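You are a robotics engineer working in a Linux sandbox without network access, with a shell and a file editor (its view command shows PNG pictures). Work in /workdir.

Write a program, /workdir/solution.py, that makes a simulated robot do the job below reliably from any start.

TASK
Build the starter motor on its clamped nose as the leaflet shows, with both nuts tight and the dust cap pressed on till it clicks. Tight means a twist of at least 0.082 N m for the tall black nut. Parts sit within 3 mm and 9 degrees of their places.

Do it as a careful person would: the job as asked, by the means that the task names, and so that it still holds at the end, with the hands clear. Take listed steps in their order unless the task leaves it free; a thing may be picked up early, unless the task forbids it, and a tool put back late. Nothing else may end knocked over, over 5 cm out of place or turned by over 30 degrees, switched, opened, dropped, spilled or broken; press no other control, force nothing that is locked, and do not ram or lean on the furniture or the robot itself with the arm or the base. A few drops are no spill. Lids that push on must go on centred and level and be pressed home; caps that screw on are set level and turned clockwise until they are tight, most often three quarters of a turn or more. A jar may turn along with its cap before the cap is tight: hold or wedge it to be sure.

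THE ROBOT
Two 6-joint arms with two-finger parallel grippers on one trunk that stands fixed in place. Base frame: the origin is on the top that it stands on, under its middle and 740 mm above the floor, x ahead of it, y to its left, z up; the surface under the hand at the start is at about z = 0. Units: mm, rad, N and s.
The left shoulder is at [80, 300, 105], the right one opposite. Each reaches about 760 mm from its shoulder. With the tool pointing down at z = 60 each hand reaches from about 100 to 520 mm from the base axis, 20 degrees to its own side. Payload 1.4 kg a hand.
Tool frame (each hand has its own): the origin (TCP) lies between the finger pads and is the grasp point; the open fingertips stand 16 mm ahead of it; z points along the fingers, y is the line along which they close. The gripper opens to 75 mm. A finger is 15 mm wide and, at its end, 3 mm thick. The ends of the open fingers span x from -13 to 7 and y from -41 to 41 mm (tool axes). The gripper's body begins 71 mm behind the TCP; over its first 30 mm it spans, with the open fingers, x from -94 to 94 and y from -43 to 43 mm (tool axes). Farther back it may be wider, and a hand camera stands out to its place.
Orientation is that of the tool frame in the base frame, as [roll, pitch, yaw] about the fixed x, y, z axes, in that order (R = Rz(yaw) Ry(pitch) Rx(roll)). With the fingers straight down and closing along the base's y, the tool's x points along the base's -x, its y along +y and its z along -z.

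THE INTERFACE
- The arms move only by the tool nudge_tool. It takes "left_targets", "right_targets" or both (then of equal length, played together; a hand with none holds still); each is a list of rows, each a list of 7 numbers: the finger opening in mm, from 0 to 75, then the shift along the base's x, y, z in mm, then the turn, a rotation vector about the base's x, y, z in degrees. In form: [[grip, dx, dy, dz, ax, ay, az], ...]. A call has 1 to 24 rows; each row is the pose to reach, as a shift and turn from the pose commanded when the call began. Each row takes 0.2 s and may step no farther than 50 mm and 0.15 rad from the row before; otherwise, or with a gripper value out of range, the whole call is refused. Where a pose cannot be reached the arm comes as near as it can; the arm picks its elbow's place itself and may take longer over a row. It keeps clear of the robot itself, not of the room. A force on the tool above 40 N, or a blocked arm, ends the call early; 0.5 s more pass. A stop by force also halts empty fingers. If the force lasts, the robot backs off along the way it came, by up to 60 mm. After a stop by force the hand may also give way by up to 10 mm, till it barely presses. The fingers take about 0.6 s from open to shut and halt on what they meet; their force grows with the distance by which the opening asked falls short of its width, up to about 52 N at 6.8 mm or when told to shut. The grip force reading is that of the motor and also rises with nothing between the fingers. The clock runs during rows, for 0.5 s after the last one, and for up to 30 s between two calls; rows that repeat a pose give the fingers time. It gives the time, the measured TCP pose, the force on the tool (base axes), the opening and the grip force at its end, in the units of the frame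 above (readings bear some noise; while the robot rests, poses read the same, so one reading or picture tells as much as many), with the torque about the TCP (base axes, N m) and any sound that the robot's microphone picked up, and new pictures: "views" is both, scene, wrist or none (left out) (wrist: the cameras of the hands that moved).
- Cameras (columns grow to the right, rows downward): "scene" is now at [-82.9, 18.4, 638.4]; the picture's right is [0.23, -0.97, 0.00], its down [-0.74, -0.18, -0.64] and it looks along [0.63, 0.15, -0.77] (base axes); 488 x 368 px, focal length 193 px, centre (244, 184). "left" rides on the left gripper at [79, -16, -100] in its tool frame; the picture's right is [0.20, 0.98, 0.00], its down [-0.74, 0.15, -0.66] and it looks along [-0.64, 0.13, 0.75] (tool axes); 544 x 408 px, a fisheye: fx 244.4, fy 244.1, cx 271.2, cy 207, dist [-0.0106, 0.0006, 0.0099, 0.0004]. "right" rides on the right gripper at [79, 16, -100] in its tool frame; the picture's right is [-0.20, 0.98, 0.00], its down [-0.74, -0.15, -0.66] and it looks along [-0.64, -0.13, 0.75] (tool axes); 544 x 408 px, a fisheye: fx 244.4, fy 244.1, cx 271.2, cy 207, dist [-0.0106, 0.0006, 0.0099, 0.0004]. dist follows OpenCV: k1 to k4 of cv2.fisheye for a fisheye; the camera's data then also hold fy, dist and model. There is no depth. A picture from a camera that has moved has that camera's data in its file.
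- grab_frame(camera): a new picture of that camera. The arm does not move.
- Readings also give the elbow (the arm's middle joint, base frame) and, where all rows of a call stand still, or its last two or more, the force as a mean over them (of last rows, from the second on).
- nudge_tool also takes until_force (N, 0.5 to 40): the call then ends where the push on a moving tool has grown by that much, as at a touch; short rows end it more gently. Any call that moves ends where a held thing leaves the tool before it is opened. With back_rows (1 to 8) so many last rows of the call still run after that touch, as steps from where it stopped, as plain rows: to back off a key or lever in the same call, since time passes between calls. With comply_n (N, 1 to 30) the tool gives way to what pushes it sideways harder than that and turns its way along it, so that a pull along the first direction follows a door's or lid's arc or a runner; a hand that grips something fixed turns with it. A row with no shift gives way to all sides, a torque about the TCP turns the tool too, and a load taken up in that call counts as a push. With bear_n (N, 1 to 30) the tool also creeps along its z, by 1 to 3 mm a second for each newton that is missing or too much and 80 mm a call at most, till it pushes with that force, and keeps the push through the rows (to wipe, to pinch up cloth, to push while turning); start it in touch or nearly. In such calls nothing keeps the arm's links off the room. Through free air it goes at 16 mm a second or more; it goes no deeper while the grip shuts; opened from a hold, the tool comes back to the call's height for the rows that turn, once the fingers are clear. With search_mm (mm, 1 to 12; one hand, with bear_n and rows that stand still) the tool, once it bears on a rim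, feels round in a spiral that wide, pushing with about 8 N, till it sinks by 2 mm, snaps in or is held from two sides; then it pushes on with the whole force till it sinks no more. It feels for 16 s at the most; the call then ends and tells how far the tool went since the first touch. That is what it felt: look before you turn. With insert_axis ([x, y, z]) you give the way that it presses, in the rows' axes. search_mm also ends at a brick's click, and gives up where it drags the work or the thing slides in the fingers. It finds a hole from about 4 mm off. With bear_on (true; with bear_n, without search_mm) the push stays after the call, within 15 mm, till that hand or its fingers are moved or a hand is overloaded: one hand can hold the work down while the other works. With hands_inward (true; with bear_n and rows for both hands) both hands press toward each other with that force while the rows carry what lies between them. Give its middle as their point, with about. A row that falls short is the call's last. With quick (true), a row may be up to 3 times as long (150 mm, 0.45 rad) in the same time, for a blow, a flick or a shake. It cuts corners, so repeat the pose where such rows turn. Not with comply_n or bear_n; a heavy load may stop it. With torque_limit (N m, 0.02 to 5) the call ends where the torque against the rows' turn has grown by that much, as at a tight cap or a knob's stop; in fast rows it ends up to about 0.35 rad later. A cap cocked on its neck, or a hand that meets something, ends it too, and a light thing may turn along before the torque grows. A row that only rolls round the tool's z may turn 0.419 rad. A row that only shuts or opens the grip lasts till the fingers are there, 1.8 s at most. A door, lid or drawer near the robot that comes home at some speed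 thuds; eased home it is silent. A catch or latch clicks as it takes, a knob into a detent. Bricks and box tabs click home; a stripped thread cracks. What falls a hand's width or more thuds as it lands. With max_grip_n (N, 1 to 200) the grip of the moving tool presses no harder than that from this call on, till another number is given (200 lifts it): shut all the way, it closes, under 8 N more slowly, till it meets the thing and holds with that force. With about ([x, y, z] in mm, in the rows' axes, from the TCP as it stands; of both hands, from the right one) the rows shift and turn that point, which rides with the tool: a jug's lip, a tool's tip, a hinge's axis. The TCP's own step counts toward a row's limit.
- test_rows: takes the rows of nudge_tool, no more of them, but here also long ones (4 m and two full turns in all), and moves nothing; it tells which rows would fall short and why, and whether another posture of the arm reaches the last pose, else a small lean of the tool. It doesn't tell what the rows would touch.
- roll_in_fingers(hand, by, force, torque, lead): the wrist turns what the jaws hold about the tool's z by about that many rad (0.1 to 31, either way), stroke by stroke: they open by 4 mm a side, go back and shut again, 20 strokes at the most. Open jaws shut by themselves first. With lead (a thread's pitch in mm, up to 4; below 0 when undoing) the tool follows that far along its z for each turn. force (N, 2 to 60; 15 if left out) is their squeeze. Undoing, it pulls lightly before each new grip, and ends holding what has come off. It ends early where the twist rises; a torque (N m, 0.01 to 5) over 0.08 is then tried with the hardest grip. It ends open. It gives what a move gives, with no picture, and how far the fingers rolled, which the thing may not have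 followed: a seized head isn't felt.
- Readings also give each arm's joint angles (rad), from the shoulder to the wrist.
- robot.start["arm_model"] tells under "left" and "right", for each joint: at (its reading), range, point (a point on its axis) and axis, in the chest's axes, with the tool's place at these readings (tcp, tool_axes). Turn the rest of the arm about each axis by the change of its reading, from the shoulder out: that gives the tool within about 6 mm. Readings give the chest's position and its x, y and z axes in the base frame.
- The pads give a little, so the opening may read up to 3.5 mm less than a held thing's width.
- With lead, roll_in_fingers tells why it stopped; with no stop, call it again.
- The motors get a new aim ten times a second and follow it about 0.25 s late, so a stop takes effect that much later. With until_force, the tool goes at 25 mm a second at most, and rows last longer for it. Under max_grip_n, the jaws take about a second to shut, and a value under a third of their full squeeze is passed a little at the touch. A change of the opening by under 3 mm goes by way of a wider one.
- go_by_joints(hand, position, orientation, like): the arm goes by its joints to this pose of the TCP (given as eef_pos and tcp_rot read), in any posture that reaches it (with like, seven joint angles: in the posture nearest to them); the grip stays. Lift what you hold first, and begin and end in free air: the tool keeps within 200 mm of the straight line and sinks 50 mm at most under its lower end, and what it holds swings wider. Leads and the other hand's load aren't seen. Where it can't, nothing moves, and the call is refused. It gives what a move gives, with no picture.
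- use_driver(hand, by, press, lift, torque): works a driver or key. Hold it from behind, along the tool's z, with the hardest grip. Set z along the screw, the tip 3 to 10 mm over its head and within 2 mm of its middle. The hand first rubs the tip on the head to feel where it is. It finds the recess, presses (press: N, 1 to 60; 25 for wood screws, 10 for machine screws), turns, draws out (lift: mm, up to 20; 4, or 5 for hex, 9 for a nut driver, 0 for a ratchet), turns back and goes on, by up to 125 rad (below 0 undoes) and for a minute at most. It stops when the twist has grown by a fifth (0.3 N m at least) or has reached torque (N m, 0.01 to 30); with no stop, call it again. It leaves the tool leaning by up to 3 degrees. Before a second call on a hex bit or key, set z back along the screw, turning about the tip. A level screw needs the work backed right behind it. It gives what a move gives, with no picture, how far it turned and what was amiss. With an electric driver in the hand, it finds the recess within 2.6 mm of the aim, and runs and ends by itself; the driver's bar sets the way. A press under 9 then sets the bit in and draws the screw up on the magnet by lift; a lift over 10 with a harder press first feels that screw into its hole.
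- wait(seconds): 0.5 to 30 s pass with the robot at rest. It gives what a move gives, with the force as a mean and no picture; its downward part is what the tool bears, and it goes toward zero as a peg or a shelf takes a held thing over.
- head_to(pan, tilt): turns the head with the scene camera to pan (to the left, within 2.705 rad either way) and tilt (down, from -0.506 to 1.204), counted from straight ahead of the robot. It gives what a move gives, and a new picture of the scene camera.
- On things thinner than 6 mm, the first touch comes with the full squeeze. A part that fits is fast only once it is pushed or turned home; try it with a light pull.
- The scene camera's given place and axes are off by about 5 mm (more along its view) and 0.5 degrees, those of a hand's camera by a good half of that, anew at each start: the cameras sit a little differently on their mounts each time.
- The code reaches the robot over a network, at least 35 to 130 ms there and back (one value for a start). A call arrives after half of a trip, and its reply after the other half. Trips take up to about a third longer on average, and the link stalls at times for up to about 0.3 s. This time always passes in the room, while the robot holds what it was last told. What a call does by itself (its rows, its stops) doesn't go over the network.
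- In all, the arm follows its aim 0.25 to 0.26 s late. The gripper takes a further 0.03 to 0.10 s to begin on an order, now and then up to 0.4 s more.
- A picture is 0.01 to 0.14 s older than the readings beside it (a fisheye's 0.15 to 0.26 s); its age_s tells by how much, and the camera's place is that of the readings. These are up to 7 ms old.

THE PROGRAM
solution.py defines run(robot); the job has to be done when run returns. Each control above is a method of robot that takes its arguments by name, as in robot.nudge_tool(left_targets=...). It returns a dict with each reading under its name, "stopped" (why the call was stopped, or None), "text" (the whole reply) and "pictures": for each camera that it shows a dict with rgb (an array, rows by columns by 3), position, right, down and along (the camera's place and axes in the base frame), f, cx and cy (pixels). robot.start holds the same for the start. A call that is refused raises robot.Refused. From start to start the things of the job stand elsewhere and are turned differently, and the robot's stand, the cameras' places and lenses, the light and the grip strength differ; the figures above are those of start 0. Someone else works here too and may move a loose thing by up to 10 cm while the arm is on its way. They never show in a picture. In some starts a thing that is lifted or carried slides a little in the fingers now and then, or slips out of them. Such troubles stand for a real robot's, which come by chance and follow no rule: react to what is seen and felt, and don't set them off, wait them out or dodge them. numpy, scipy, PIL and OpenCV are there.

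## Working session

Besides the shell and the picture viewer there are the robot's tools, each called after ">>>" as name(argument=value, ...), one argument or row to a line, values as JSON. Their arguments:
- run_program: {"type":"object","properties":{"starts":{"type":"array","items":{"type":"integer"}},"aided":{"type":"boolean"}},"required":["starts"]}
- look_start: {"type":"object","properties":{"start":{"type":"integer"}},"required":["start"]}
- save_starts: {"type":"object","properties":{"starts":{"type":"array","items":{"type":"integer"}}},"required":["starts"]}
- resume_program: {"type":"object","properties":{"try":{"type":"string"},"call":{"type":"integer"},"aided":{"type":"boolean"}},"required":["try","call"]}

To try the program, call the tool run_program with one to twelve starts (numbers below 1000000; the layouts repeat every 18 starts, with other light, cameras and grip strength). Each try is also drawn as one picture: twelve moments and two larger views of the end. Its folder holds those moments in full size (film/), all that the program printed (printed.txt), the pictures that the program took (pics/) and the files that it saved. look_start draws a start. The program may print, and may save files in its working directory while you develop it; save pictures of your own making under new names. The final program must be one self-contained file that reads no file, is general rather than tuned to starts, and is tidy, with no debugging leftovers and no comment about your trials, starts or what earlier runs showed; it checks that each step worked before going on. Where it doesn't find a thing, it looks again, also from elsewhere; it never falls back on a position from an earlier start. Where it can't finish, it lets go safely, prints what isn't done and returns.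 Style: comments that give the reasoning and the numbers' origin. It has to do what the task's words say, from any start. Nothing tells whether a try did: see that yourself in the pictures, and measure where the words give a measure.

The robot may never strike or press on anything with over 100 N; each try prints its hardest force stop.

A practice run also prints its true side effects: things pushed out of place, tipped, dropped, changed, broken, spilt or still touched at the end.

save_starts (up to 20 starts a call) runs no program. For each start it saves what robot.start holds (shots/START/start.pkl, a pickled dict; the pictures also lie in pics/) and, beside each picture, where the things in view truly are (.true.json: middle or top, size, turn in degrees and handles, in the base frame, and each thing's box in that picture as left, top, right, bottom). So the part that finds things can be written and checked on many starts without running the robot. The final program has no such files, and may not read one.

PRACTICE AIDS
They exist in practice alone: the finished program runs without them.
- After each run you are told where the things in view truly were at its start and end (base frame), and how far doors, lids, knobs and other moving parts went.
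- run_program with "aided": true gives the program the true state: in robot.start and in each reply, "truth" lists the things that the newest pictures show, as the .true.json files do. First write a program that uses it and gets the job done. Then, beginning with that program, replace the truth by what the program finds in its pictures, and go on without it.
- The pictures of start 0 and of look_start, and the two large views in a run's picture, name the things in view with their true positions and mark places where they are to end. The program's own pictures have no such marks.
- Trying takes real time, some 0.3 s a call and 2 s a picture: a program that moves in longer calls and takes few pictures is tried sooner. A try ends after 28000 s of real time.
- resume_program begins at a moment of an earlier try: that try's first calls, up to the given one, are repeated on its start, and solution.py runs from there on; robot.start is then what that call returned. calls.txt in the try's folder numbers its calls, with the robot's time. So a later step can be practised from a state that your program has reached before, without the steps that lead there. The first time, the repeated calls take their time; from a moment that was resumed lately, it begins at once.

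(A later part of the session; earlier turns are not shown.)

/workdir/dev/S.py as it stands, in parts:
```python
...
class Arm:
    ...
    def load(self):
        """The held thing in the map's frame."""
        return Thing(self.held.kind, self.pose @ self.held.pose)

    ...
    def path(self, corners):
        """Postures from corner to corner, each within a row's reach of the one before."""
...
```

>>> run_program(
  starts=[270,271,272,274,276,278,279,280,282,284,285,287],
)

```text
start 270: the program ran to its end; ended at 1450 s after 1074 calls; force stops 0; side effects: none; picture: runs/056_start270/film.png
truly, at the start (base frame, mm): large black bearing middle [139.0, 47.0, 5.0], turned 107.0 degrees; green starter gasket middle [299.0, 285.0, 12.0], turned -53.0 degrees; starter armature middle [449.0, 260.0, 54.0], turned -116.0 degrees; black magnet can middle [179.0, 196.0, 25.0], turned -141.0 degrees; brown brush plate middle [285.0, 155.0, 5.0], turned -111.0 degrees; carbon brush middle [530.0, -155.0, 8.0], turned -92.0 degrees; carbon brush middle [506.0, -309.0, 8.0], turned -94.0 degrees; carbon brush middle [512.0, -218.0, 8.0], turned 7.0 degrees; alloy end cover middle [383.0, -115.0, 14.0], turned 37.0 degrees; small blue bearing middle [459.0, -254.0, 5.0], turned 140.0 degrees; steel stud washer middle [258.0, -92.0, 15.0], turned -62.0 degrees; steel stud washer middle [278.0, -131.0, 15.0], turned -62.0 degrees; tall black nut middle [404.0, 111.0, 6.0], turned -113.0 degrees; tall black nut middle [594.0, -311.0, 6.0], turned -128.0 degrees; orange dust cap middle [303.0, -259.0, 7.0], turned -56.0 degrees; armature holder middle [378.0, 185.0, 16.0], turned -90.0 degrees
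truly, at the end (base frame, mm): green starter gasket middle [348.0, 30.0, 51.0], turned -90.0 degrees; starter armature middle [348.0, 30.0, 86.0], turned 170.0 degrees; black magnet can middle [348.0, 31.0, 77.0], turned -148.0 degrees; brown brush plate middle [348.0, 31.0, 106.0], turned -90.0 degrees; alloy end cover middle [347.0, 30.0, 118.0], turned 90.0 degrees; small blue bearing middle [348.0, 30.0, 132.0], turned 180.0 degrees; steel stud washer middle [347.0, 66.0, 129.0], turned -35.0 degrees; steel stud washer middle [347.0, -6.0, 129.0], turned -49.0 degrees; tall black nut middle [348.0, 66.0, 135.0], turned 179.0 degrees; tall black nut middle [348.0, -6.0, 135.0], turned -153.0 degrees; orange dust cap middle [347.0, 30.0, 135.0], turned -11.0 degrees; copper lighting coil middle [263.0, -360.0, 15.0], turned 174.0 degrees; green charging coil middle [263.0, -430.0, 15.0], turned -177.0 degrees; copper lighting coil middle [323.0, -395.0, 15.0], turned 177.0 degrees; gasket rest middle [299.0, 285.0, 6.0], turned -53.0 degrees; cream source coil middle [264.0, -500.0, 18.0], turned -176.0 degrees
The motor is built.

start 271: the program ran to its end; ended at 1368 s after 998 calls; force stops 0; side effects: none; picture: runs/056_start271/film.png
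truly, at the start (base frame, mm): large black bearing middle [125.0, -66.0, 5.0], turned -37.0 degrees; green starter gasket middle [171.0, 252.0, 12.0], turned -88.0 degrees; starter armature middle [347.0, 213.0, 54.0], turned 93.0 degrees; black magnet can middle [416.0, 293.0, 25.0], turned -90.0 degrees; brown brush plate middle [159.0, 124.0, 5.0], turned 100.0 degrees; carbon brush middle [364.0, 123.0, 8.0], turned 154.0 degrees; carbon brush middle [366.0, -242.0, 8.0], turned -29.0 degrees; red thrust washer middle [274.0, -111.0, 15.0], turned -104.0 degrees; alloy end cover middle [372.0, -124.0, 14.0], turned -67.0 degrees; small blue bearing middle [366.0, -284.0, 5.0], turned 37.0 degrees; steel stud washer middle [263.0, -153.0, 15.0], turned -104.0 degrees; steel stud washer middle [253.0, -196.0, 15.0], turned -104.0 degrees; tall black nut middle [337.0, 33.0, 6.0], turned 157.0 degrees; tall black nut middle [528.0, -243.0, 6.0], turned 148.0 degrees; orange dust cap middle [94.0, -141.0, 7.0], turned 137.0 degrees; five-pole core middle [335.0, -426.0, 6.0], turned -76.0 degrees
truly, at the end (base frame, mm): green starter gasket middle [248.0, 30.0, 51.0], turned -90.0 degrees; black magnet can middle [248.0, 30.0, 77.0], turned -106.0 degrees; brown brush plate middle [248.0, 30.0, 106.0], turned 89.0 degrees; alloy end cover middle [248.0, 30.0, 118.0], turned -90.0 degrees; steel stud washer middle [249.0, -6.0, 129.0], turned -92.0 degrees; steel stud washer middle [249.0, 66.0, 129.0], turned -93.0 degrees; tall black nut middle [248.0, -6.0, 135.0], turned 53.0 degrees; tall black nut middle [248.0, 66.0, 135.0], turned -142.0 degrees; orange dust cap middle [248.0, 30.0, 135.0], turned 166.0 degrees; copper lighting coil middle [223.0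, -395.0, 15.0], turned 177.0 degrees; copper lighting coil middle [163.0, -360.0, 15.0], turned 174.0 degrees; green charging coil middle [163.0, -430.0, 15.0], turned -177.0 degrees; green charging coil middle [223.0, -465.0, 15.0], turned -173.0 degrees; gasket rest middle [171.0, 252.0, 6.0], turned -88.0 degrees; five-pole core middle [335.0, -426.0, 6.0], turned -76.0 degrees; cream source coil middle [164.0, -500.0, 18.0], turned -176.0 degrees
Trying again: the fingers missed the green starter gasket
Trying again: the small blue bearing isn't where it was
The motor is built.

start 272: the program ran to its end; ended at 1341 s after 1012 calls; force stops 0; side effects: none; picture: runs/056_start272/film.png
truly, at the start (base frame, mm): large black bearing middle [449.0, 161.0, 5.0], turned 49.0 degrees; green starter gasket middle [257.0, 391.0, 12.0], turned -106.0 degrees; starter armature middle [275.0, 264.0, 54.0], turned -108.0 degrees; black magnet can middle [167.0, 180.0, 25.0], turned 177.0 degrees; brown brush plate middle [471.0, 285.0, 5.0], turned 95.0 degrees; carbon brush middle [345.0, -117.0, 8.0], turned -34.0 degrees; carbon brush middle [322.0, 290.0, 8.0], turned -176.0 degrees; carbon brush middle [352.0, 26.0, 8.0], turned 58.0 degrees; alloy end cover middle [240.0, 78.0, 14.0], turned -83.0 degrees; small blue bearing middle [489.0, 45.0, 5.0], turned 124.0 degrees; tall black nut middle [389.0, -188.0, 6.0], turned -75.0 degrees; tall black nut middle [307.0, -226.0, 6.0], turned 122.0 degrees; orange dust cap middle [469.0, -112.0, 7.0], turned 109.0 degrees; armature holder middle [378.0, 285.0, 16.0], turned -90.0 degrees; five-pole core middle [435.0, -326.0, 6.0], turned -76.0 degrees; copper lighting coil middle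 [323.0, -295.0, 15.0], turned 177.0 degrees
truly, at the end (base frame, mm): green starter gasket middle [348.0, 130.0, 51.0], turned 90.0 degrees; black magnet can middle [349.0, 130.0, 77.0], turned -121.0 degrees; brown brush plate middle [348.0, 130.0, 106.0], turned 90.0 degrees; alloy end cover middle [348.0, 130.0, 118.0], turned -90.0 degrees; steel stud washer middle [347.0, 166.0, 129.0], turned -22.0 degrees; steel stud washer middle [347.0, 94.0, 129.0], turned -54.0 degrees; tall black nut middle [348.0, 94.0, 135.0], turned -92.0 degrees; tall black nut middle [348.0, 166.0, 135.0], turned 115.0 degrees; orange dust cap middle [348.0, 130.0, 135.0], turned 112.0 degrees; green charging coil middle [263.0, -330.0, 15.0], turned -177.0 degrees; cream source coil middle [264.0, -400.0, 18.0], turned -176.0 degrees; gasket rest middle [257.0, 391.0, 6.0], turned -106.0 degrees; copper lighting coil middle [263.0, -260.0, 15.0], turned 174.0 degrees; green charging coil middle [323.0, -365.0, 15.0], turned -173.0 degrees; copper lighting coil middle [323.0, -295.0, 15.0], turned 177.0 degrees; armature holder middle [378.0, 285.0, 16.0], turned -90.0 degrees
The motor is built.

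start 274: the program ran to its end; ended at 1375 s after 987 calls; force stops 0; side effects: none; picture: runs/056_start274/film.png
truly, at the start (base frame, mm): large black bearing middle [254.0, -119.0, 5.0], turned -170.0 degrees; green starter gasket middle [336.0, 291.0, 12.0], turned -94.0 degrees; starter armature middle [314.0, -55.0, 54.0], turned -120.0 degrees; black magnet can middle [489.0, 309.0, 25.0], turned -81.0 degrees; brown brush plate middle [158.0, 117.0, 5.0], turned 145.0 degrees; carbon brush middle [434.0, -33.0, 8.0], turned -160.0 degrees; carbon brush middle [369.0, -83.0, 8.0], turned -79.0 degrees; red thrust washer middle [314.0, -141.0, 15.0], turned -84.0 degrees; alloy end cover middle [446.0, -108.0, 14.0], turned -40.0 degrees; small blue bearing middle [105.0, -67.0, 5.0], turned 179.0 degrees; steel stud washer middle [318.0, -185.0, 15.0], turned -84.0 degrees; steel stud washer middle [323.0, -229.0, 15.0], turned -84.0 degrees; tall black nut middle [308.0, 116.0, 6.0], turned 90.0 degrees; orange dust cap middle [433.0, -238.0, 7.0], turned -92.0 degrees; gasket rest middle [336.0, 291.0, 6.0], turned -94.0 degrees; armature holder middle [378.0, 185.0, 16.0], turned -90.0 degrees
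truly, at the end (base frame, mm): green starter gasket middle [348.0, 30.0, 51.0], turned -91.0 degrees; starter armature middle [348.0, 30.0, 86.0], turned -91.0 degrees; black magnet can middle [348.0, 30.0, 77.0], turned -141.0 degrees; brown brush plate middle [349.0, 30.0, 106.0], turned 90.0 degrees; alloy end cover middle [348.0, 30.0, 118.0], turned -90.0 degrees; small blue bearing middle [348.0, 30.0, 132.0], turned -137.0 degrees; steel stud washer middle [349.0, -6.0, 129.0], turned -118.0 degrees; steel stud washer middle [349.0, 66.0, 129.0], turned -49.0 degrees; tall black nut middle [348.0, -6.0, 135.0], turned 61.0 degrees; tall black nut middle [348.0, 66.0, 135.0], turned 146.0 degrees; orange dust cap middle [348.0, 30.0, 135.0], turned -48.0 degrees; copper lighting coil middle [263.0, -360.0, 15.0], turned 174.0 degrees; green charging coil middle [263.0, -430.0, 15.0], turned -177.0 degrees; copper lighting coil middle [323.0, -395.0, 15.0], turned 177.0 degrees; green charging coil middle [323.0, -465.0, 15.0], turned -173.0 degrees; cream source coil middle [264.0, -500.0, 18.0], turned -176.0 degrees
The motor is built.

start 276: the program ran to its end; ended at 1614 s after 1347 calls; force stops 0; side effects: none; picture: runs/056_start276/film.png
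truly, at the start (base frame, mm): large black bearing middle [433.0, -30.0, 5.0], turned 128.0 degrees; green starter gasket middle [310.0, 299.0, 12.0], turned -89.0 degrees; starter armature middle [265.0, 22.0, 54.0], turned 137.0 degrees; black magnet can middle [508.0, 319.0, 25.0], turned -65.0 degrees; brown brush plate middle [107.0, 148.0, 5.0], turned 35.0 degrees; carbon brush middle [415.0, -239.0, 8.0], turned 141.0 degrees; carbon brush middle [492.0, 74.0, 8.0], turned 64.0 degrees; carbon brush middle [360.0, 110.0, 8.0], turned 8.0 degrees; carbon brush middle [319.0, -270.0, 8.0], turned 104.0 degrees; red thrust washer middle [281.0, -102.0, 15.0], turned -117.0 degrees; alloy end cover middle [433.0, -144.0, 14.0], turned -150.0 degrees; small blue bearing middle [498.0, -315.0, 5.0], turned -30.0 degrees; steel stud washer middle [260.0, -141.0, 15.0], turned -117.0 degrees; steel stud washer middle [240.0, -180.0, 15.0], turned -117.0 degrees; tall black nut middle [431.0, 97.0, 6.0], turned 149.0 degrees; tall black nut middle [326.0, 120.0, 6.0], turned 128.0 degrees
truly, at the end (base frame, mm): green starter gasket middle [348.0, 30.0, 51.0], turned -90.0 degrees; starter armature middle [348.0, 30.0, 86.0], turned 150.0 degrees; black magnet can middle [348.0, 30.0, 77.0], turned -128.0 degrees; brown brush plate middle [348.0, 30.0, 106.0], turned -90.0 degrees; alloy end cover middle [349.0, 30.0, 118.0], turned -90.0 degrees; small blue bearing middle [348.0, 30.0, 132.0], turned 0.0 degrees; steel stud washer middle [348.0, -6.0, 129.0], turned -120.0 degrees; steel stud washer middle [349.0, 66.0, 129.0], turned -62.0 degrees; tall black nut middle [348.0, 66.0, 135.0], turned 146.0 degrees; tall black nut middle [348.0, -6.0, 135.0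], turned 111.0 degrees; orange dust cap middle [349.0, 30.0, 135.0], turned 132.0 degrees; copper lighting coil middle [263.0, -360.0, 15.0], turned 174.0 degrees; green charging coil middle [263.0, -430.0, 15.0], turned -177.0 degrees; copper lighting coil middle [323.0, -395.0, 15.0], turned 177.0 degrees; gasket rest middle [310.0, 299.0, 6.0], turned -89.0 degrees; green charging coil middle [323.0, -465.0, 15.0], turned -173.0 degrees
Trying again: the large black bearing isn't where it was
Trying again: the fingers missed the small blue bearing
The motor is built.

start 278: the program ran to its end; ended at 1306 s after 981 calls; force stops 0; side effects: none; picture: runs/056_start278/film.png
truly, at the start (base frame, mm): large black bearing middle [200.0, 485.0, 5.0], turned -14.0 degrees; green starter gasket middle [268.0, 558.0, 12.0], turned -90.0 degrees; starter armature middle [431.0, 170.0, 54.0], turned -50.0 degrees; black magnet can middle [108.0, 535.0, 25.0], turned 50.0 degrees; brown brush plate middle [198.0, 383.0, 5.0], turned -41.0 degrees; carbon brush middle [499.0, 41.0, 8.0], turned 136.0 degrees; carbon brush middle [464.0, 309.0, 8.0], turned 2.0 degrees; carbon brush middle [274.0, 383.0, 8.0], turned 159.0 degrees; red thrust washer middle [352.0, 127.0, 15.0], turned -94.0 degrees; alloy end cover middle [125.0, 163.0, 14.0], turned 65.0 degrees; small blue bearing middle [420.0, 89.0, 5.0], turned 54.0 degrees; steel stud washer middle [350.0, 83.0, 15.0], turned -94.0 degrees; steel stud washer middle [347.0, 39.0, 15.0], turned -94.0 degrees; tall black nut middle [285.0, 480.0, 6.0], turned 51.0 degrees; tall black nut middle [452.0, 21.0, 6.0], turned 138.0 degrees; orange dust cap middle [322.0, 193.0, 7.0],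 turned 112.0 degrees
truly, at the end (base frame, mm): green starter gasket middle [348.0, 330.0, 51.0], turned -89.0 degrees; black magnet can middle [348.0, 331.0, 77.0], turned 34.0 degrees; brown brush plate middle [348.0, 331.0, 106.0], turned -90.0 degrees; alloy end cover middle [349.0, 330.0, 118.0], turned -90.0 degrees; steel stud washer middle [349.0, 366.0, 129.0], turned 6.0 degrees; steel stud washer middle [349.0, 294.0, 129.0], turned -4.0 degrees; tall black nut middle [348.0, 366.0, 135.0], turned 41.0 degrees; tall black nut middle [348.0, 294.0, 135.0], turned 55.0 degrees; orange dust cap middle [349.0, 330.0, 135.0], turned 141.0 degrees; cream source coil middle [264.0, -200.0, 18.0], turned -176.0 degrees; green charging coil middle [323.0, -165.0, 15.0], turned -173.0 degrees; armature holder middle [378.0, 485.0, 16.0], turned -90.0 degrees; green charging coil middle [263.0, -130.0, 15.0], turned -177.0 degrees; slotted washer holder middle [273.0, -565.0, 7.0], turned -90.0 degrees; gasket rest middle [268.0, 558.0, 6.0], turned -90.0 degrees; drilled pin holder middle [363.0, -565.0, 9.0], turned -90.0 degrees
The motor is built.

start 279: the program ran to its end; ended at 1424 s after 1088 calls; force stops 0; side effects: none; picture: runs/056_start279/film.png
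truly, at the start (base frame, mm): large black bearing middle [255.0, 177.0, 5.0], turned 150.0 degrees; green starter gasket middle [158.0, 158.0, 12.0], turned -103.0 degrees; starter armature middle [408.0, 39.0, 19.0], turned -49.0 degrees; black magnet can middle [555.0, 316.0, 25.0], turned 161.0 degrees; brown brush plate middle [495.0, -6.0, 5.0], turned -114.0 degrees; carbon brush middle [305.0, -190.0, 8.0], turned 153.0 degrees; carbon brush middle [373.0, -101.0, 8.0], turned 40.0 degrees; carbon brush middle [501.0, -183.0, 8.0], turned -16.0 degrees; carbon brush middle [256.0, -74.0, 8.0], turned 139.0 degrees; red thrust washer middle [412.0, -155.0, 15.0], turned -87.0 degrees; alloy end cover middle [149.0, 24.0, 14.0], turned -128.0 degrees; small blue bearing middle [498.0, -270.0, 5.0], turned 142.0 degrees; steel stud washer middle [414.0, -199.0, 15.0], turned -87.0 degrees; steel stud washer middle [417.0, -243.0, 15.0], turned -87.0 degrees; tall black nut middle [303.0, -116.0, 6.0], turned -72.0 degrees; tall black nut middle [307.0, -255.0, 6.0], turned 69.0 degrees
truly, at the end (base frame, mm): green starter gasket middle [348.0, 30.0, 51.0], turned -90.0 degrees; starter armature middle [348.0, 30.0, 86.0], turned -73.0 degrees; black magnet can middle [348.0, 30.0, 77.0], turned 101.0 degrees; brown brush plate middle [348.0, 30.0, 106.0], turned -90.0 degrees; alloy end cover middle [349.0, 30.0, 118.0], turned -90.0 degrees; small blue bearing middle [349.0, 30.0, 132.0], turned -180.0 degrees; steel stud washer middle [349.0, 66.0, 129.0], turned -51.0 degrees; steel stud washer middle [349.0, -6.0, 129.0], turned -103.0 degrees; tall black nut middle [348.0, 66.0, 135.0], turned -94.0 degrees; tall black nut middle [348.0, -6.0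, 135.0], turned -4.0 degrees; orange dust cap middle [349.0, 30.0, 135.0], turned 111.0 degrees; copper lighting coil middle [263.0, -360.0, 15.0], turned 174.0 degrees; green charging coil middle [263.0, -430.0, 15.0], turned -177.0 degrees; copper lighting coil middle [323.0, -395.0, 15.0], turned 177.0 degrees; green charging coil middle [323.0, -465.0, 15.0], turned -173.0 degrees; cream source coil middle [264.0, -500.0, 18.0], turned -176.0 degrees
The motor is built.

start 280: the program ran to its end; ended at 1451 s after 1149 calls; force stops 0; side effects: none; picture: runs/056_start280/film.png
truly, at the start (base frame, mm): large black bearing middle [492.0, 152.0, 5.0], turned -83.0 degrees; green starter gasket middle [191.0, 176.0, 12.0], turned -122.0 degrees; starter armature middle [306.0, 81.0, 60.0], turned 157.0 degrees; black magnet can middle [397.0, 298.0, 25.0], turned 99.0 degrees; brown brush plate middle [250.0, -98.0, 5.0], turned 0.0 degrees; carbon brush middle [318.0, -324.0, 8.0], turned 61.0 degrees; carbon brush middle [504.0, -259.0, 8.0], turned -44.0 degrees; red thrust washer middle [426.0, -78.0, 15.0], turned -98.0 degrees; alloy end cover middle [207.0, -205.0, 14.0], turned 17.0 degrees; small blue bearing middle [496.0, -153.0, 5.0], turned -172.0 degrees; steel stud washer middle [419.0, -122.0, 15.0], turned -98.0 degrees; steel stud washer middle [413.0, -165.0, 15.0], turned -98.0 degrees; tall black nut middle [290.0, -215.0, 6.0], turned 7.0 degrees; orange dust cap middle [464.0, 25.0, 7.0], turned -58.0 degrees; armature holder middle [378.0, 185.0, 16.0], turned -90.0 degrees; copper lighting coil middle [323.0, -395.0, 15.0], turned 177.0 degrees
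truly, at the end (base frame, mm): green starter gasket middle [348.0, 30.0, 51.0], turned -90.0 degrees; starter armature middle [348.0, 30.0, 86.0], turned 112.0 degrees; black magnet can middle [348.0, 30.0, 77.0], turned 41.0 degrees; brown brush plate middle [349.0, 30.0, 106.0], turned 90.0 degrees; alloy end cover middle [349.0, 30.0, 118.0], turned 90.0 degrees; small blue bearing middle [348.0, 30.0, 132.0], turned -144.0 degrees; steel stud washer middle [348.0, -6.0, 129.0], turned -144.0 degrees; steel stud washer middle [349.0, 66.0, 129.0], turned -39.0 degrees; tall black nut middle [348.0, -6.0, 135.0], turned -59.0 degrees; tall black nut middle [348.0, 66.0, 135.0], turned 19.0 degrees; orange dust cap middle [349.0, 30.0, 135.0], turned -59.0 degrees; copper lighting coil middle [263.0, -360.0, 15.0], turned 174.0 degrees; green charging coil middle [263.0, -430.0, 15.0], turned -177.0 degrees; copper lighting coil middle [323.0, -395.0, 15.0], turned 177.0 degrees; cream source coil middle [264.0, -500.0, 18.0], turned -176.0 degrees; green charging coil middle [323.0, -465.0, 15.0], turned -173.0 degrees
The motor is built.

start 282: the program ran to its end; ended at 1443 s after 1078 calls; force stops 0; side effects: none; picture: runs/056_start282/film.png
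truly, at the start (base frame, mm): large black bearing middle [190.0, 186.0, 5.0], turned 159.0 degrees; green starter gasket middle [279.0, 355.0, 12.0], turned -98.0 degrees; starter armature middle [261.0, 215.0, 54.0], turned 158.0 degrees; black magnet can middle [435.0, 392.0, 25.0], turned 75.0 degrees; brown brush plate middle [167.0, 280.0, 5.0], turned 102.0 degrees; carbon brush middle [398.0, -153.0, 8.0], turned 174.0 degrees; carbon brush middle [497.0, 13.0, 8.0], turned -23.0 degrees; carbon brush middle [436.0, -26.0, 8.0], turned -136.0 degrees; carbon brush middle [460.0, -110.0, 8.0], turned 143.0 degrees; red thrust washer middle [376.0, 17.0, 15.0], turned -118.0 degrees; alloy end cover middle [470.0, 136.0, 14.0], turned -34.0 degrees; small blue bearing middle [309.0, -214.0, 5.0], turned 54.0 degrees; steel stud washer middle [355.0, -22.0, 15.0], turned -118.0 degrees; steel stud washer middle [335.0, -61.0, 15.0], turned -118.0 degrees; tall black nut middle [249.0, 145.0, 6.0], turned 133.0 degrees; tall black nut middle [481.0, -48.0, 6.0], turned -32.0 degrees
truly, at the end (base frame, mm): green starter gasket middle [348.0, 130.0, 51.0], turned 90.0 degrees; black magnet can middle [348.0, 131.0, 77.0], turned 1.0 degrees; brown brush plate middle [347.0, 130.0, 106.0], turned 90.0 degrees; alloy end cover middle [348.0, 130.0, 118.0], turned -90.0 degrees; steel stud washer middle [347.0, 94.0, 129.0], turned -48.0 degrees; steel stud washer middle [347.0, 166.0, 129.0], turned -60.0 degrees; tall black nut middle [348.0, 94.0, 135.0], turned 89.0 degrees; tall black nut middle [348.0, 166.0, 135.0], turned -118.0 degrees; orange dust cap middle [348.0, 130.0, 135.0], turned 19.0 degrees; green charging coil middle [263.0, -330.0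, 15.0], turned -177.0 degrees; cream source coil middle [264.0, -400.0, 18.0], turned -176.0 degrees; copper lighting coil middle [263.0, -260.0, 15.0], turned 174.0 degrees; gasket rest middle [279.0, 355.0, 6.0], turned -98.0 degrees; green charging coil middle [323.0, -365.0, 15.0], turned -173.0 degrees; copper lighting coil middle [323.0, -295.0, 15.0], turned 177.0 degrees; armature holder middle [378.0, 285.0, 16.0], turned -90.0 degrees
The motor is built.

start 284: the program ran to its end; ended at 1425 s after 1173 calls; force stops 0; side effects: none; picture: runs/056_start284/film.png
truly, at the start (base frame, mm): large black bearing middle [425.0, 105.0, 5.0], turned 134.0 degrees; green starter gasket middle [181.0, 295.0, 12.0], turned -97.0 degrees; starter armature middle [384.0, 13.0, 54.0], turned 1.0 degrees; black magnet can middle [414.0, 260.0, 25.0], turned -164.0 degrees; brown brush plate middle [506.0, 347.0, 5.0], turned 91.0 degrees; carbon brush middle [359.0, 166.0, 8.0], turned 20.0 degrees; carbon brush middle [345.0, -48.0, 8.0], turned -117.0 degrees; carbon brush middle [415.0, -185.0, 8.0], turned -178.0 degrees; red thrust washer middle [300.0, -76.0, 15.0], turned -97.0 degrees; alloy end cover middle [422.0, -114.0, 14.0], turned -174.0 degrees; small blue bearing middle [184.0, -5.0, 5.0], turned -7.0 degrees; steel stud washer middle [294.0, -119.0, 15.0], turned -97.0 degrees; steel stud washer middle [289.0, -163.0, 15.0], turned -97.0 degrees; tall black nut middle [380.0, -179.0, 6.0], turned -172.0 degrees; orange dust cap middle [496.0, -256.0, 7.0], turned -164.0 degrees; five-pole core middle [385.0, -376.0, 6.0], turned -76.0 degrees
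truly, at the end (base frame, mm): green starter gasket middle [298.0, 80.0, 51.0], turned -90.0 degrees; starter armature middle [298.0, 80.0, 86.0], turned 29.0 degrees; black magnet can middle [298.0, 79.0, 77.0], turned 148.0 degrees; brown brush plate middle [298.0, 80.0, 106.0], turned 90.0 degrees; alloy end cover middle [299.0, 80.0, 118.0], turned -90.0 degrees; small blue bearing middle [298.0, 80.0, 132.0], turned -9.0 degrees; steel stud washer middle [299.0, 116.0, 129.0], turned -57.0 degrees; steel stud washer middle [299.0, 44.0, 129.0], turned -72.0 degrees; tall black nut middle [298.0, 116.0, 135.0], turned -91.0 degrees; tall black nut middle [298.0, 44.0, 135.0], turned 120.0 degrees; orange dust cap middle [299.0, 80.0, 135.0], turned -107.0 degrees; copper lighting coil middle [213.0, -310.0, 15.0], turned 174.0 degrees; green charging coil middle [213.0, -380.0, 15.0], turned -177.0 degrees; copper lighting coil middle [273.0, -345.0, 15.0], turned 177.0 degrees; green charging coil middle [273.0, -415.0, 15.0], turned -173.0 degrees; gasket rest middle [181.0, 295.0, 6.0], turned -97.0 degrees
Trying again: the fingers missed the large black bearing
Trying again: the left arm finds no way
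Trying again: the fingers missed the green starter gasket
The motor is built.

start 285: the program ran to its end; ended at 1401 s after 1015 calls; force stops 0; side effects: none; picture: runs/056_start285/film.png
truly, at the start (base frame, mm): large black bearing middle [334.0, -78.0, 5.0], turned -129.0 degrees; green starter gasket middle [298.0, 288.0, 12.0], turned -60.0 degrees; starter armature middle [378.0, 89.0, 60.0], turned -118.0 degrees; black magnet can middle [267.0, 174.0, 25.0], turned -74.0 degrees; brown brush plate middle [451.0, 279.0, 5.0], turned -98.0 degrees; carbon brush middle [479.0, 36.0, 8.0], turned 98.0 degrees; carbon brush middle [442.0, 162.0, 8.0], turned 132.0 degrees; carbon brush middle [325.0, -238.0, 8.0], turned 119.0 degrees; carbon brush middle [380.0, -170.0, 8.0], turned 154.0 degrees; alloy end cover middle [199.0, 56.0, 14.0], turned -140.0 degrees; small blue bearing middle [495.0, -286.0, 5.0], turned 25.0 degrees; steel stud washer middle [257.0, -149.0, 15.0], turned -68.0 degrees; steel stud washer middle [273.0, -189.0, 15.0], turned -68.0 degrees; tall black nut middle [425.0, -180.0, 6.0], turned 27.0 degrees; tall black nut middle [346.0, -199.0, 6.0], turned -117.0 degrees; orange dust cap middle [382.0, -249.0, 7.0], turned -154.0 degrees
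truly, at the end (base frame, mm): green starter gasket middle [348.0, 30.0, 51.0], turned -90.0 degrees; starter armature middle [348.0, 30.0, 86.0], turned -73.0 degrees; black magnet can middle [348.0, 30.0, 77.0], turned -104.0 degrees; brown brush plate middle [348.0, 30.0, 106.0], turned 90.0 degrees; alloy end cover middle [348.0, 30.0, 118.0], turned -90.0 degrees; small blue bearing middle [348.0, 30.0, 132.0], turned 68.0 degrees; steel stud washer middle [347.0, -6.0, 129.0], turned -44.0 degrees; steel stud washer middle [347.0, 66.0, 129.0], turned -41.0 degrees; tall black nut middle [348.0, 66.0, 135.0], turned -3.0 degrees; tall black nut middle [348.0, -6.0, 135.0], turned -153.0 degrees; orange dust cap middle [348.0, 30.0, 135.0], turned -95.0 degrees; copper lighting coil middle [263.0, -360.0, 15.0], turned 174.0 degrees; green charging coil middle [263.0, -430.0, 15.0], turned -177.0 degrees; copper lighting coil middle [323.0, -395.0, 15.0], turned 177.0 degrees; gasket rest middle [298.0, 288.0, 6.0], turned -60.0 degrees; green charging coil middle [323.0, -465.0, 15.0], turned -173.0 degrees
Trying again: the carbon brush has turned
Trying again: the orange dust cap isn't where it was
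The motor is built.

start 287: the program ran to its end; ended at 1396 s after 1117 calls; force stops 0; side effects: none; picture: runs/056_start287/film.png
truly, at the start (base frame, mm): large black bearing middle [140.0, -30.0, 5.0], turned 125.0 degrees; green starter gasket middle [286.0, 299.0, 12.0], turned -84.0 degrees; starter armature middle [336.0, -28.0, 60.0], turned -48.0 degrees; black magnet can middle [130.0, 207.0, 25.0], turned 25.0 degrees; brown brush plate middle [427.0, 153.0, 5.0], turned 87.0 degrees; carbon brush middle [384.0, -29.0, 8.0], turned 69.0 degrees; carbon brush middle [451.0, -68.0, 8.0], turned -105.0 degrees; carbon brush middle [305.0, 120.0, 8.0], turned -154.0 degrees; carbon brush middle [432.0, 46.0, 8.0], turned -129.0 degrees; red thrust washer middle [353.0, -163.0, 15.0], turned -77.0 degrees; alloy end cover middle [196.0, 98.0, 14.0], turned -167.0 degrees; small blue bearing middle [195.0, -240.0, 5.0], turned 53.0 degrees; steel stud washer middle [362.0, -205.0, 15.0], turned -77.0 degrees; steel stud washer middle [372.0, -248.0, 15.0], turned -77.0 degrees; orange dust cap middle [279.0, -242.0, 7.0], turned -68.0 degrees; pegged washer holder middle [362.0, -205.0, 9.0], turned -77.0 degrees
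truly, at the end (base frame, mm): green starter gasket middle [298.0, 30.0, 51.0], turned -90.0 degrees; starter armature middle [298.0, 30.0, 86.0], turned -110.0 degrees; black magnet can middle [299.0, 30.0, 77.0], turned -52.0 degrees; brown brush plate middle [298.0, 30.0, 106.0], turned 90.0 degrees; alloy end cover middle [298.0, 30.0, 118.0], turned -90.0 degrees; small blue bearing middle [298.0, 30.0, 132.0], turned 5.0 degrees; steel stud washer middle [297.0, -6.0, 129.0], turned -112.0 degrees; steel stud washer middle [297.0, 66.0, 129.0], turned -112.0 degrees; tall black nut middle [298.0, 66.0, 135.0], turned 2.0 degrees; tall black nut middle [298.0, -6.0, 135.0], turned 149.0 degrees; orange dust cap middle [298.0, 30.0, 135.0], turned -39.0 degrees; copper lighting coil middle [213.0, -360.0, 15.0], turned 174.0 degrees; copper lighting coil middle [273.0, -395.0, 15.0], turned 177.0 degrees; green charging coil middle [213.0, -430.0, 15.0], turned -177.0 degrees; green charging coil middle [273.0, -465.0, 15.0], turned -173.0 degrees; gasket rest middle [286.0, 299.0, 6.0], turned -84.0 degrees
The motor is built.
```

```bash
cd /workdir/dev; export OMP_NUM_THREADS=1; cat ../runs/056_start270/pics/$(ls ../runs/056_start270/pics | grep json | sed -n 200p) | tr -d ' \n' | cut -c1-500; echo; cat > t31.py <<'E'
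import sys,glob,json,cv2,numpy as np,os
NOSE={1:(248,30),2:(348,130),12:(348,130),8:(348,330),14:(298,80),17:(298,30)}
rows=[]
for d in sorted(glob.glob(f'/workdir/runs/{sys.argv[1]}*')):
    k=int(d.split('start')[1]); c=NOSE.get(k%18,(348,30)); best={}
    fs=sorted(glob.glob(d+'/pics/*t.json'),key=lambda f:int(os.path.basename(f).split('_')[0]))
    for f in fs[30:]:
        j=json.load(open(f)); R=np.array([j['right'],j['down'],j['along']])
        def at(z):
            p=R@(np.array([*c,z])-j['position']); th=np.arctan2(np.hypot(*p[:2]),p[2]); return p[:2]/np.hypot(*p[:2])*th*244+(271,207),np.linalg.norm(p)
        u,D=at(125)
        if D>190 or not(120<u[0]<420 and 60<u[1]<340): continue
        im=cv2.imread(f[:-4]+'png'); h=int(42*244/D); cr=cv2.resize(cv2.getRectSubPix(im,(2*h,2*h),tuple(u)),(200,200),interpolation=cv2.INTER_CUBIC)
        b,g,r=[np.log(cr[50:150,50:150,i]+4.) for i in range(3)]
        red=((r-g>.55)&(g-b<.02)&(r>4.5)).sum(); blue=((b-r>.45)&(b-g>.3)&(b>4.5)).sum()
        if red>250: best.setdefault('red',[]).append(cr)
        if blue>60: best.setdefault('blue',[]).append(cr)
    o=[best[n][i].copy() if n in best else np.zeros((200,200,3),np.uint8) for n,i in (('red',-1),('blue',len(best.get('blue',[]))//2))]
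    cv2.putText(o[0],str(k),(2,14),0,.5,(0,255,255),1); rows.append(np.hstack(o))
rows+=[0*rows[0]]*(-len(rows)%3)
cv2.imwrite('/workdir/tmp/a.png',np.vstack([np.hstack(rows[i:i+3]) for i in range(0,len(rows),3)]))
E
rm -f ../tmp/a.png; python t31.py 056
```

```text
{"position":[245.0,115.1,227.2],"right":[0.3208,0.9448,-0.0661],"down":[0.4487,-0.0901,0.8892],"along":[0.8341,-0.3149,-0.4528],"f":244.4,"cx":271.2,"cy":207.0,"fy":244.1,"dist":[-0.0106,0.0006,0.0099,0.0004],"model":"fisheye","age_s":0.213}
```

View /workdir/tmp/a.png

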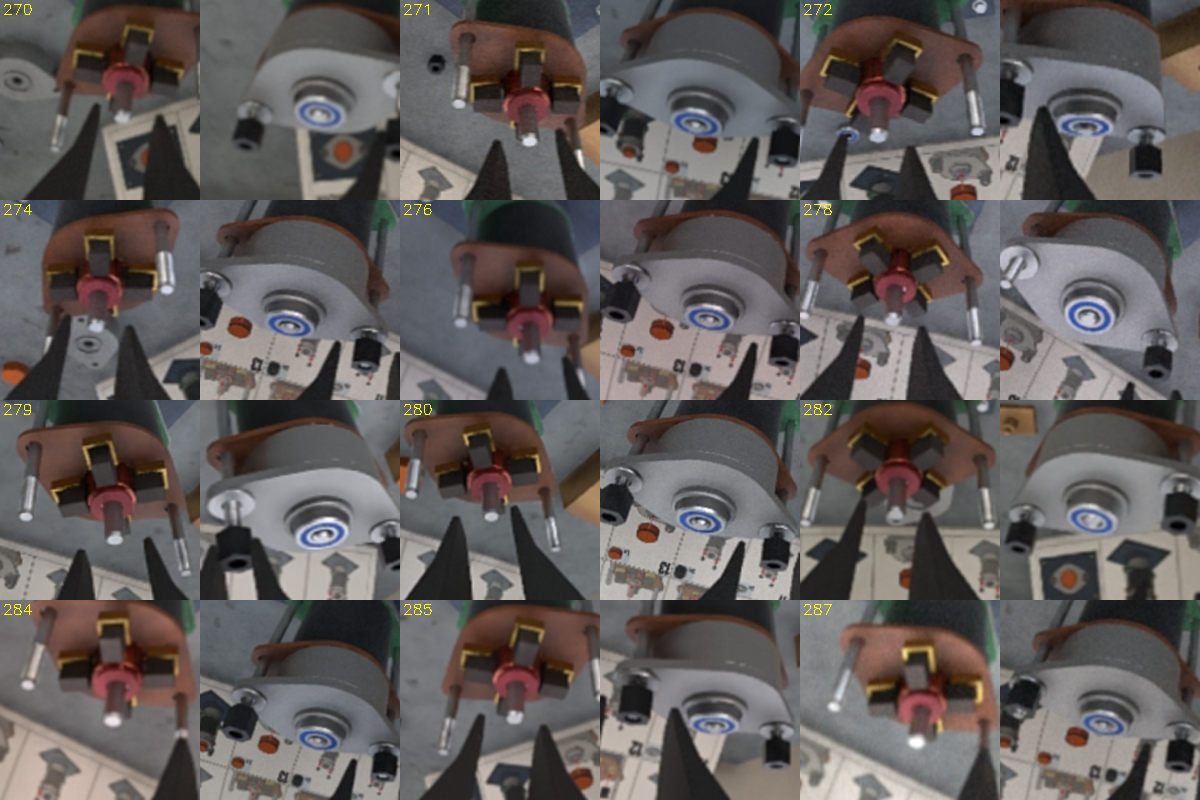

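```bash
cd /workdir; sed -n 1,32p solution.py; grep -n -i -E "start [0-9]|trial run|earlier run|layout|debug|todo|truth|practice|tested|observed" solution.py | cut -c1-160; cat dev/src/j_nut.py; python -m pyflakes solution.py 2>&1 | head -5
```

```text
"""Builds the starter motor on its clamped nose.

The arms read their own pose only to about a centimetre, while the parts fit with half a
millimetre of play. So the program first calibrates both arms on the mottled bench top and maps
it, and from then on steers by the hand cameras: outline models of the part and of the motor are
fitted to the same picture, and the hand makes good the difference. Touch tells how deep a part
went. Lengths are in mm and angles in rad; a pose is a 4x4 matrix in the frame of the map, whose
plane z = 0 is the bench top.
"""
import itertools
from collections import Counter, namedtuple
from contextlib import suppress

import cv2
import numpy as np
from scipy.spatial import ConvexHull, KDTree
from scipy.spatial.transform import Rotation

# ---------------------------------------------------------------------------------------------
# Poses
# ---------------------------------------------------------------------------------------------
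X, Y, Z = 0, 1, 2
DEG = np.pi / 180


def shift(x=0.0, y=0.0, z=0.0):
    """A translation; arrays give a stack of poses, here and in the functions below."""
    pose = np.tile(np.eye(4), np.broadcast(x, y, z).shape + (1, 1))
    pose[..., X, 3], pose[..., Y, 3], pose[..., Z, 3] = x, y, z
    return pose


# ---------------------------------------------------------------------------------------------
# Turning a nut
# ---------------------------------------------------------------------------------------------
PITCH = 1.0             # the studs are M6
STROKE = 120 * DEG      # two flats of the hexagon, and nearly all that the wrist allows
NOTCH = 8 * DEG         # turned so far on its washer, a nut's twist grows by up to 0.04 N m
TIGHT = 0.165           # N m: twice what is asked, since the reading is good to about 0.03 only


class Screwing:
    """The tool can't point straight down as high up as the nuts, so the wrist alone can't turn
    them. The leaning hand circles about the stud instead, stroke by stroke."""

    def __init__(self, arm, step, nut, lean, motor, points):
        self.arm, self.step, self.nut = arm, step, nut
        self.others = [thing for thing in motor if thing is not nut]
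        self.grasp = step.grasp(lean, 0, step.tip)
        self.stud = apply(motor[0].pose @ step.seat, [0, 0, -THREAD])
        self.friction = None        # the twist that is read with open fingers, by heading
        self.sightings = []         # how much higher than reckoned the nut showed
        away = self.stud - arm.model.base()[:3, 3]
        self.heading = np.arctan2(away[Y], away[X])
        swings = np.linspace(-STROKE / 2, STROKE / 2, 25)
        joints = arm.solve(self.hand(self.heading + swings, 10))
        usable = arm.margin(joints) > 0
        usable[usable] = arm.clearance(joints[usable], points, step.opening) > 0
        self.swing = abs(swings[~usable]).min(initial=STROKE / 2 + 5 * DEG) - 5 * DEG
        self.first, self.last = self.heading + self.swing, self.heading - self.swing

    @property
    def height(self):
        return self.nut.pose[Z, 3] - self.stud[Z]

    def hand(self, heading, rise=0.0):
        return shift(*self.stud) @ shift(z=max(0, self.height) + rise) @ turn(Z, heading) @ self.grasp

    def circle(self, end, rise):
        """Swings the hand about the stud, so high over its grasp."""
        headings = np.linspace(self.heading, end, 2 + int(abs(end - self.heading) / 0.13))
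        aims = self.arm.line(self.hand(headings, rise), 200, 0.7)
        stopped = self.arm.send(aims + aims[-1:])
        if stopped:
            raise Trouble(f"a stroke was stopped: {stopped}")
        self.heading = end

    def sight(self):
        """Corrects the nut's reckoned height where three pictures running say that it lags."""
        view = sight_motor(self.arm, self.others, self.stud)
        rises = np.outer(np.arange(-1, THREAD + 3, 0.25) - self.height, (0, 0, 1))
        self.sightings.append((best_pose(NUT, [self.nut.pose], [view], rises, self.others) - self.nut.pose)[Z, 3])
        if len(self.sightings) > 2 and min(self.sightings[-3:]) > 1:
            self.nut.pose = shift(z=min(self.sightings[-3:]) - 0.5) @ self.nut.pose
            self.sightings = []

    def take_hold(self):
        """Grips the nut by its flats, as far counter-clockwise as the hand gets."""
        self.circle(self.first + 0.02 - (self.first + 0.02 - yaw_of(self.nut.pose)) % (60 * DEG), 0)
        self.sight()
        if length(difference(self.hand(self.heading), self.arm.pose)[:3]) > 1.5:
            self.arm.slide(self.hand(self.heading))
        self.arm.close_on(self.step.width)
        if not self.arm.gripping:
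            raise Trouble("the fingers missed a nut")
        if self.arm.gap > self.step.width:      # they are on its corners
            self.nut.pose = self.nut.pose @ turn(Z, 25 * DEG)
            self.arm.set_grip(self.step.opening)
            return False
        return True

    def turn_to(self, heading):
        """Turns it with a light push, so that the thread takes; gives the twist that is read."""
        angle = heading - self.heading
        self.circle(heading, -2 if self.height > 3 else -1)
        self.nut.pose = self.nut.pose @ turn(Z, angle) @ shift(z=PITCH * angle / (2 * np.pi))
        return self.twist()

    def twist(self):
        """The torque that is read, taken about the stud."""
        lever = (self.arm.pose[:3, 3] - self.stud) / 1000
        return self.arm.reading("wrist_torque")[Z] + np.cross(lever, self.arm.reading("wrist_force"))[Z]

    def notches(self):
        return np.linspace(self.heading, self.last, 2 + int((self.heading - self.last) / NOTCH - 0.1))[1:]

    def run_down(self):
        """Turns the nut till it is just short of its washer."""
        for _ in range(int(3 * THREAD / PITCH * np.pi / self.swing)):
            if self.height < 0.6:
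                return
            if self.take_hold():
                self.turn_to(self.last)
                self.arm.set_grip(self.step.opening)
        raise Trouble("a nut doesn't take its thread")

    def learn_friction(self):
        """The joints' friction shows as a twist too. A stroke with open fingers tells how much."""
        self.circle(self.first, 0)
        headings, twists = self.notches(), []
        for heading in headings:
            self.circle(heading, 0)
            twists.append(self.twist())
        self.friction = np.polynomial.Polynomial.fit(headings[1:], twists[1:], 2)

    def steady_twist(self):
        twists = [self.twist()]
        for _ in range(4):
            self.arm.send([self.arm.aim])
            twists.append(self.twist())
        return np.mean(twists) - self.friction(self.heading)

    def tighten(self):
        """Turns it notch by notch till it is tight, and gives the twist. The nut prises the jaws
        apart before it slips between them, which takes well over TIGHT unless the grip is weak."""
        if self.friction is None:
            self.learn_friction()
        for _ in range(10):
            if self.take_hold():
                gap = self.arm.gap
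                for heading in self.notches():
                    if self.turn_to(heading) - self.friction(heading) > TIGHT - 0.05 or self.arm.gap > gap + 0.6:
                        twist = self.steady_twist()
                        if twist > TIGHT or self.arm.gap > gap + 0.6:
                            break
                else:
                    twist = 0
                self.arm.set_grip(self.step.opening)
                if twist > 0.75 * TIGHT:
                    return twist
        raise Trouble("a nut doesn't get tight")
python3.13: No module named pyflakes
```

```bash
cd /workdir; cmp solution.py tmp/final_A.py && echo same; ls runs | tail -3
```

```text
same
056_start284
056_start285
056_start287
```

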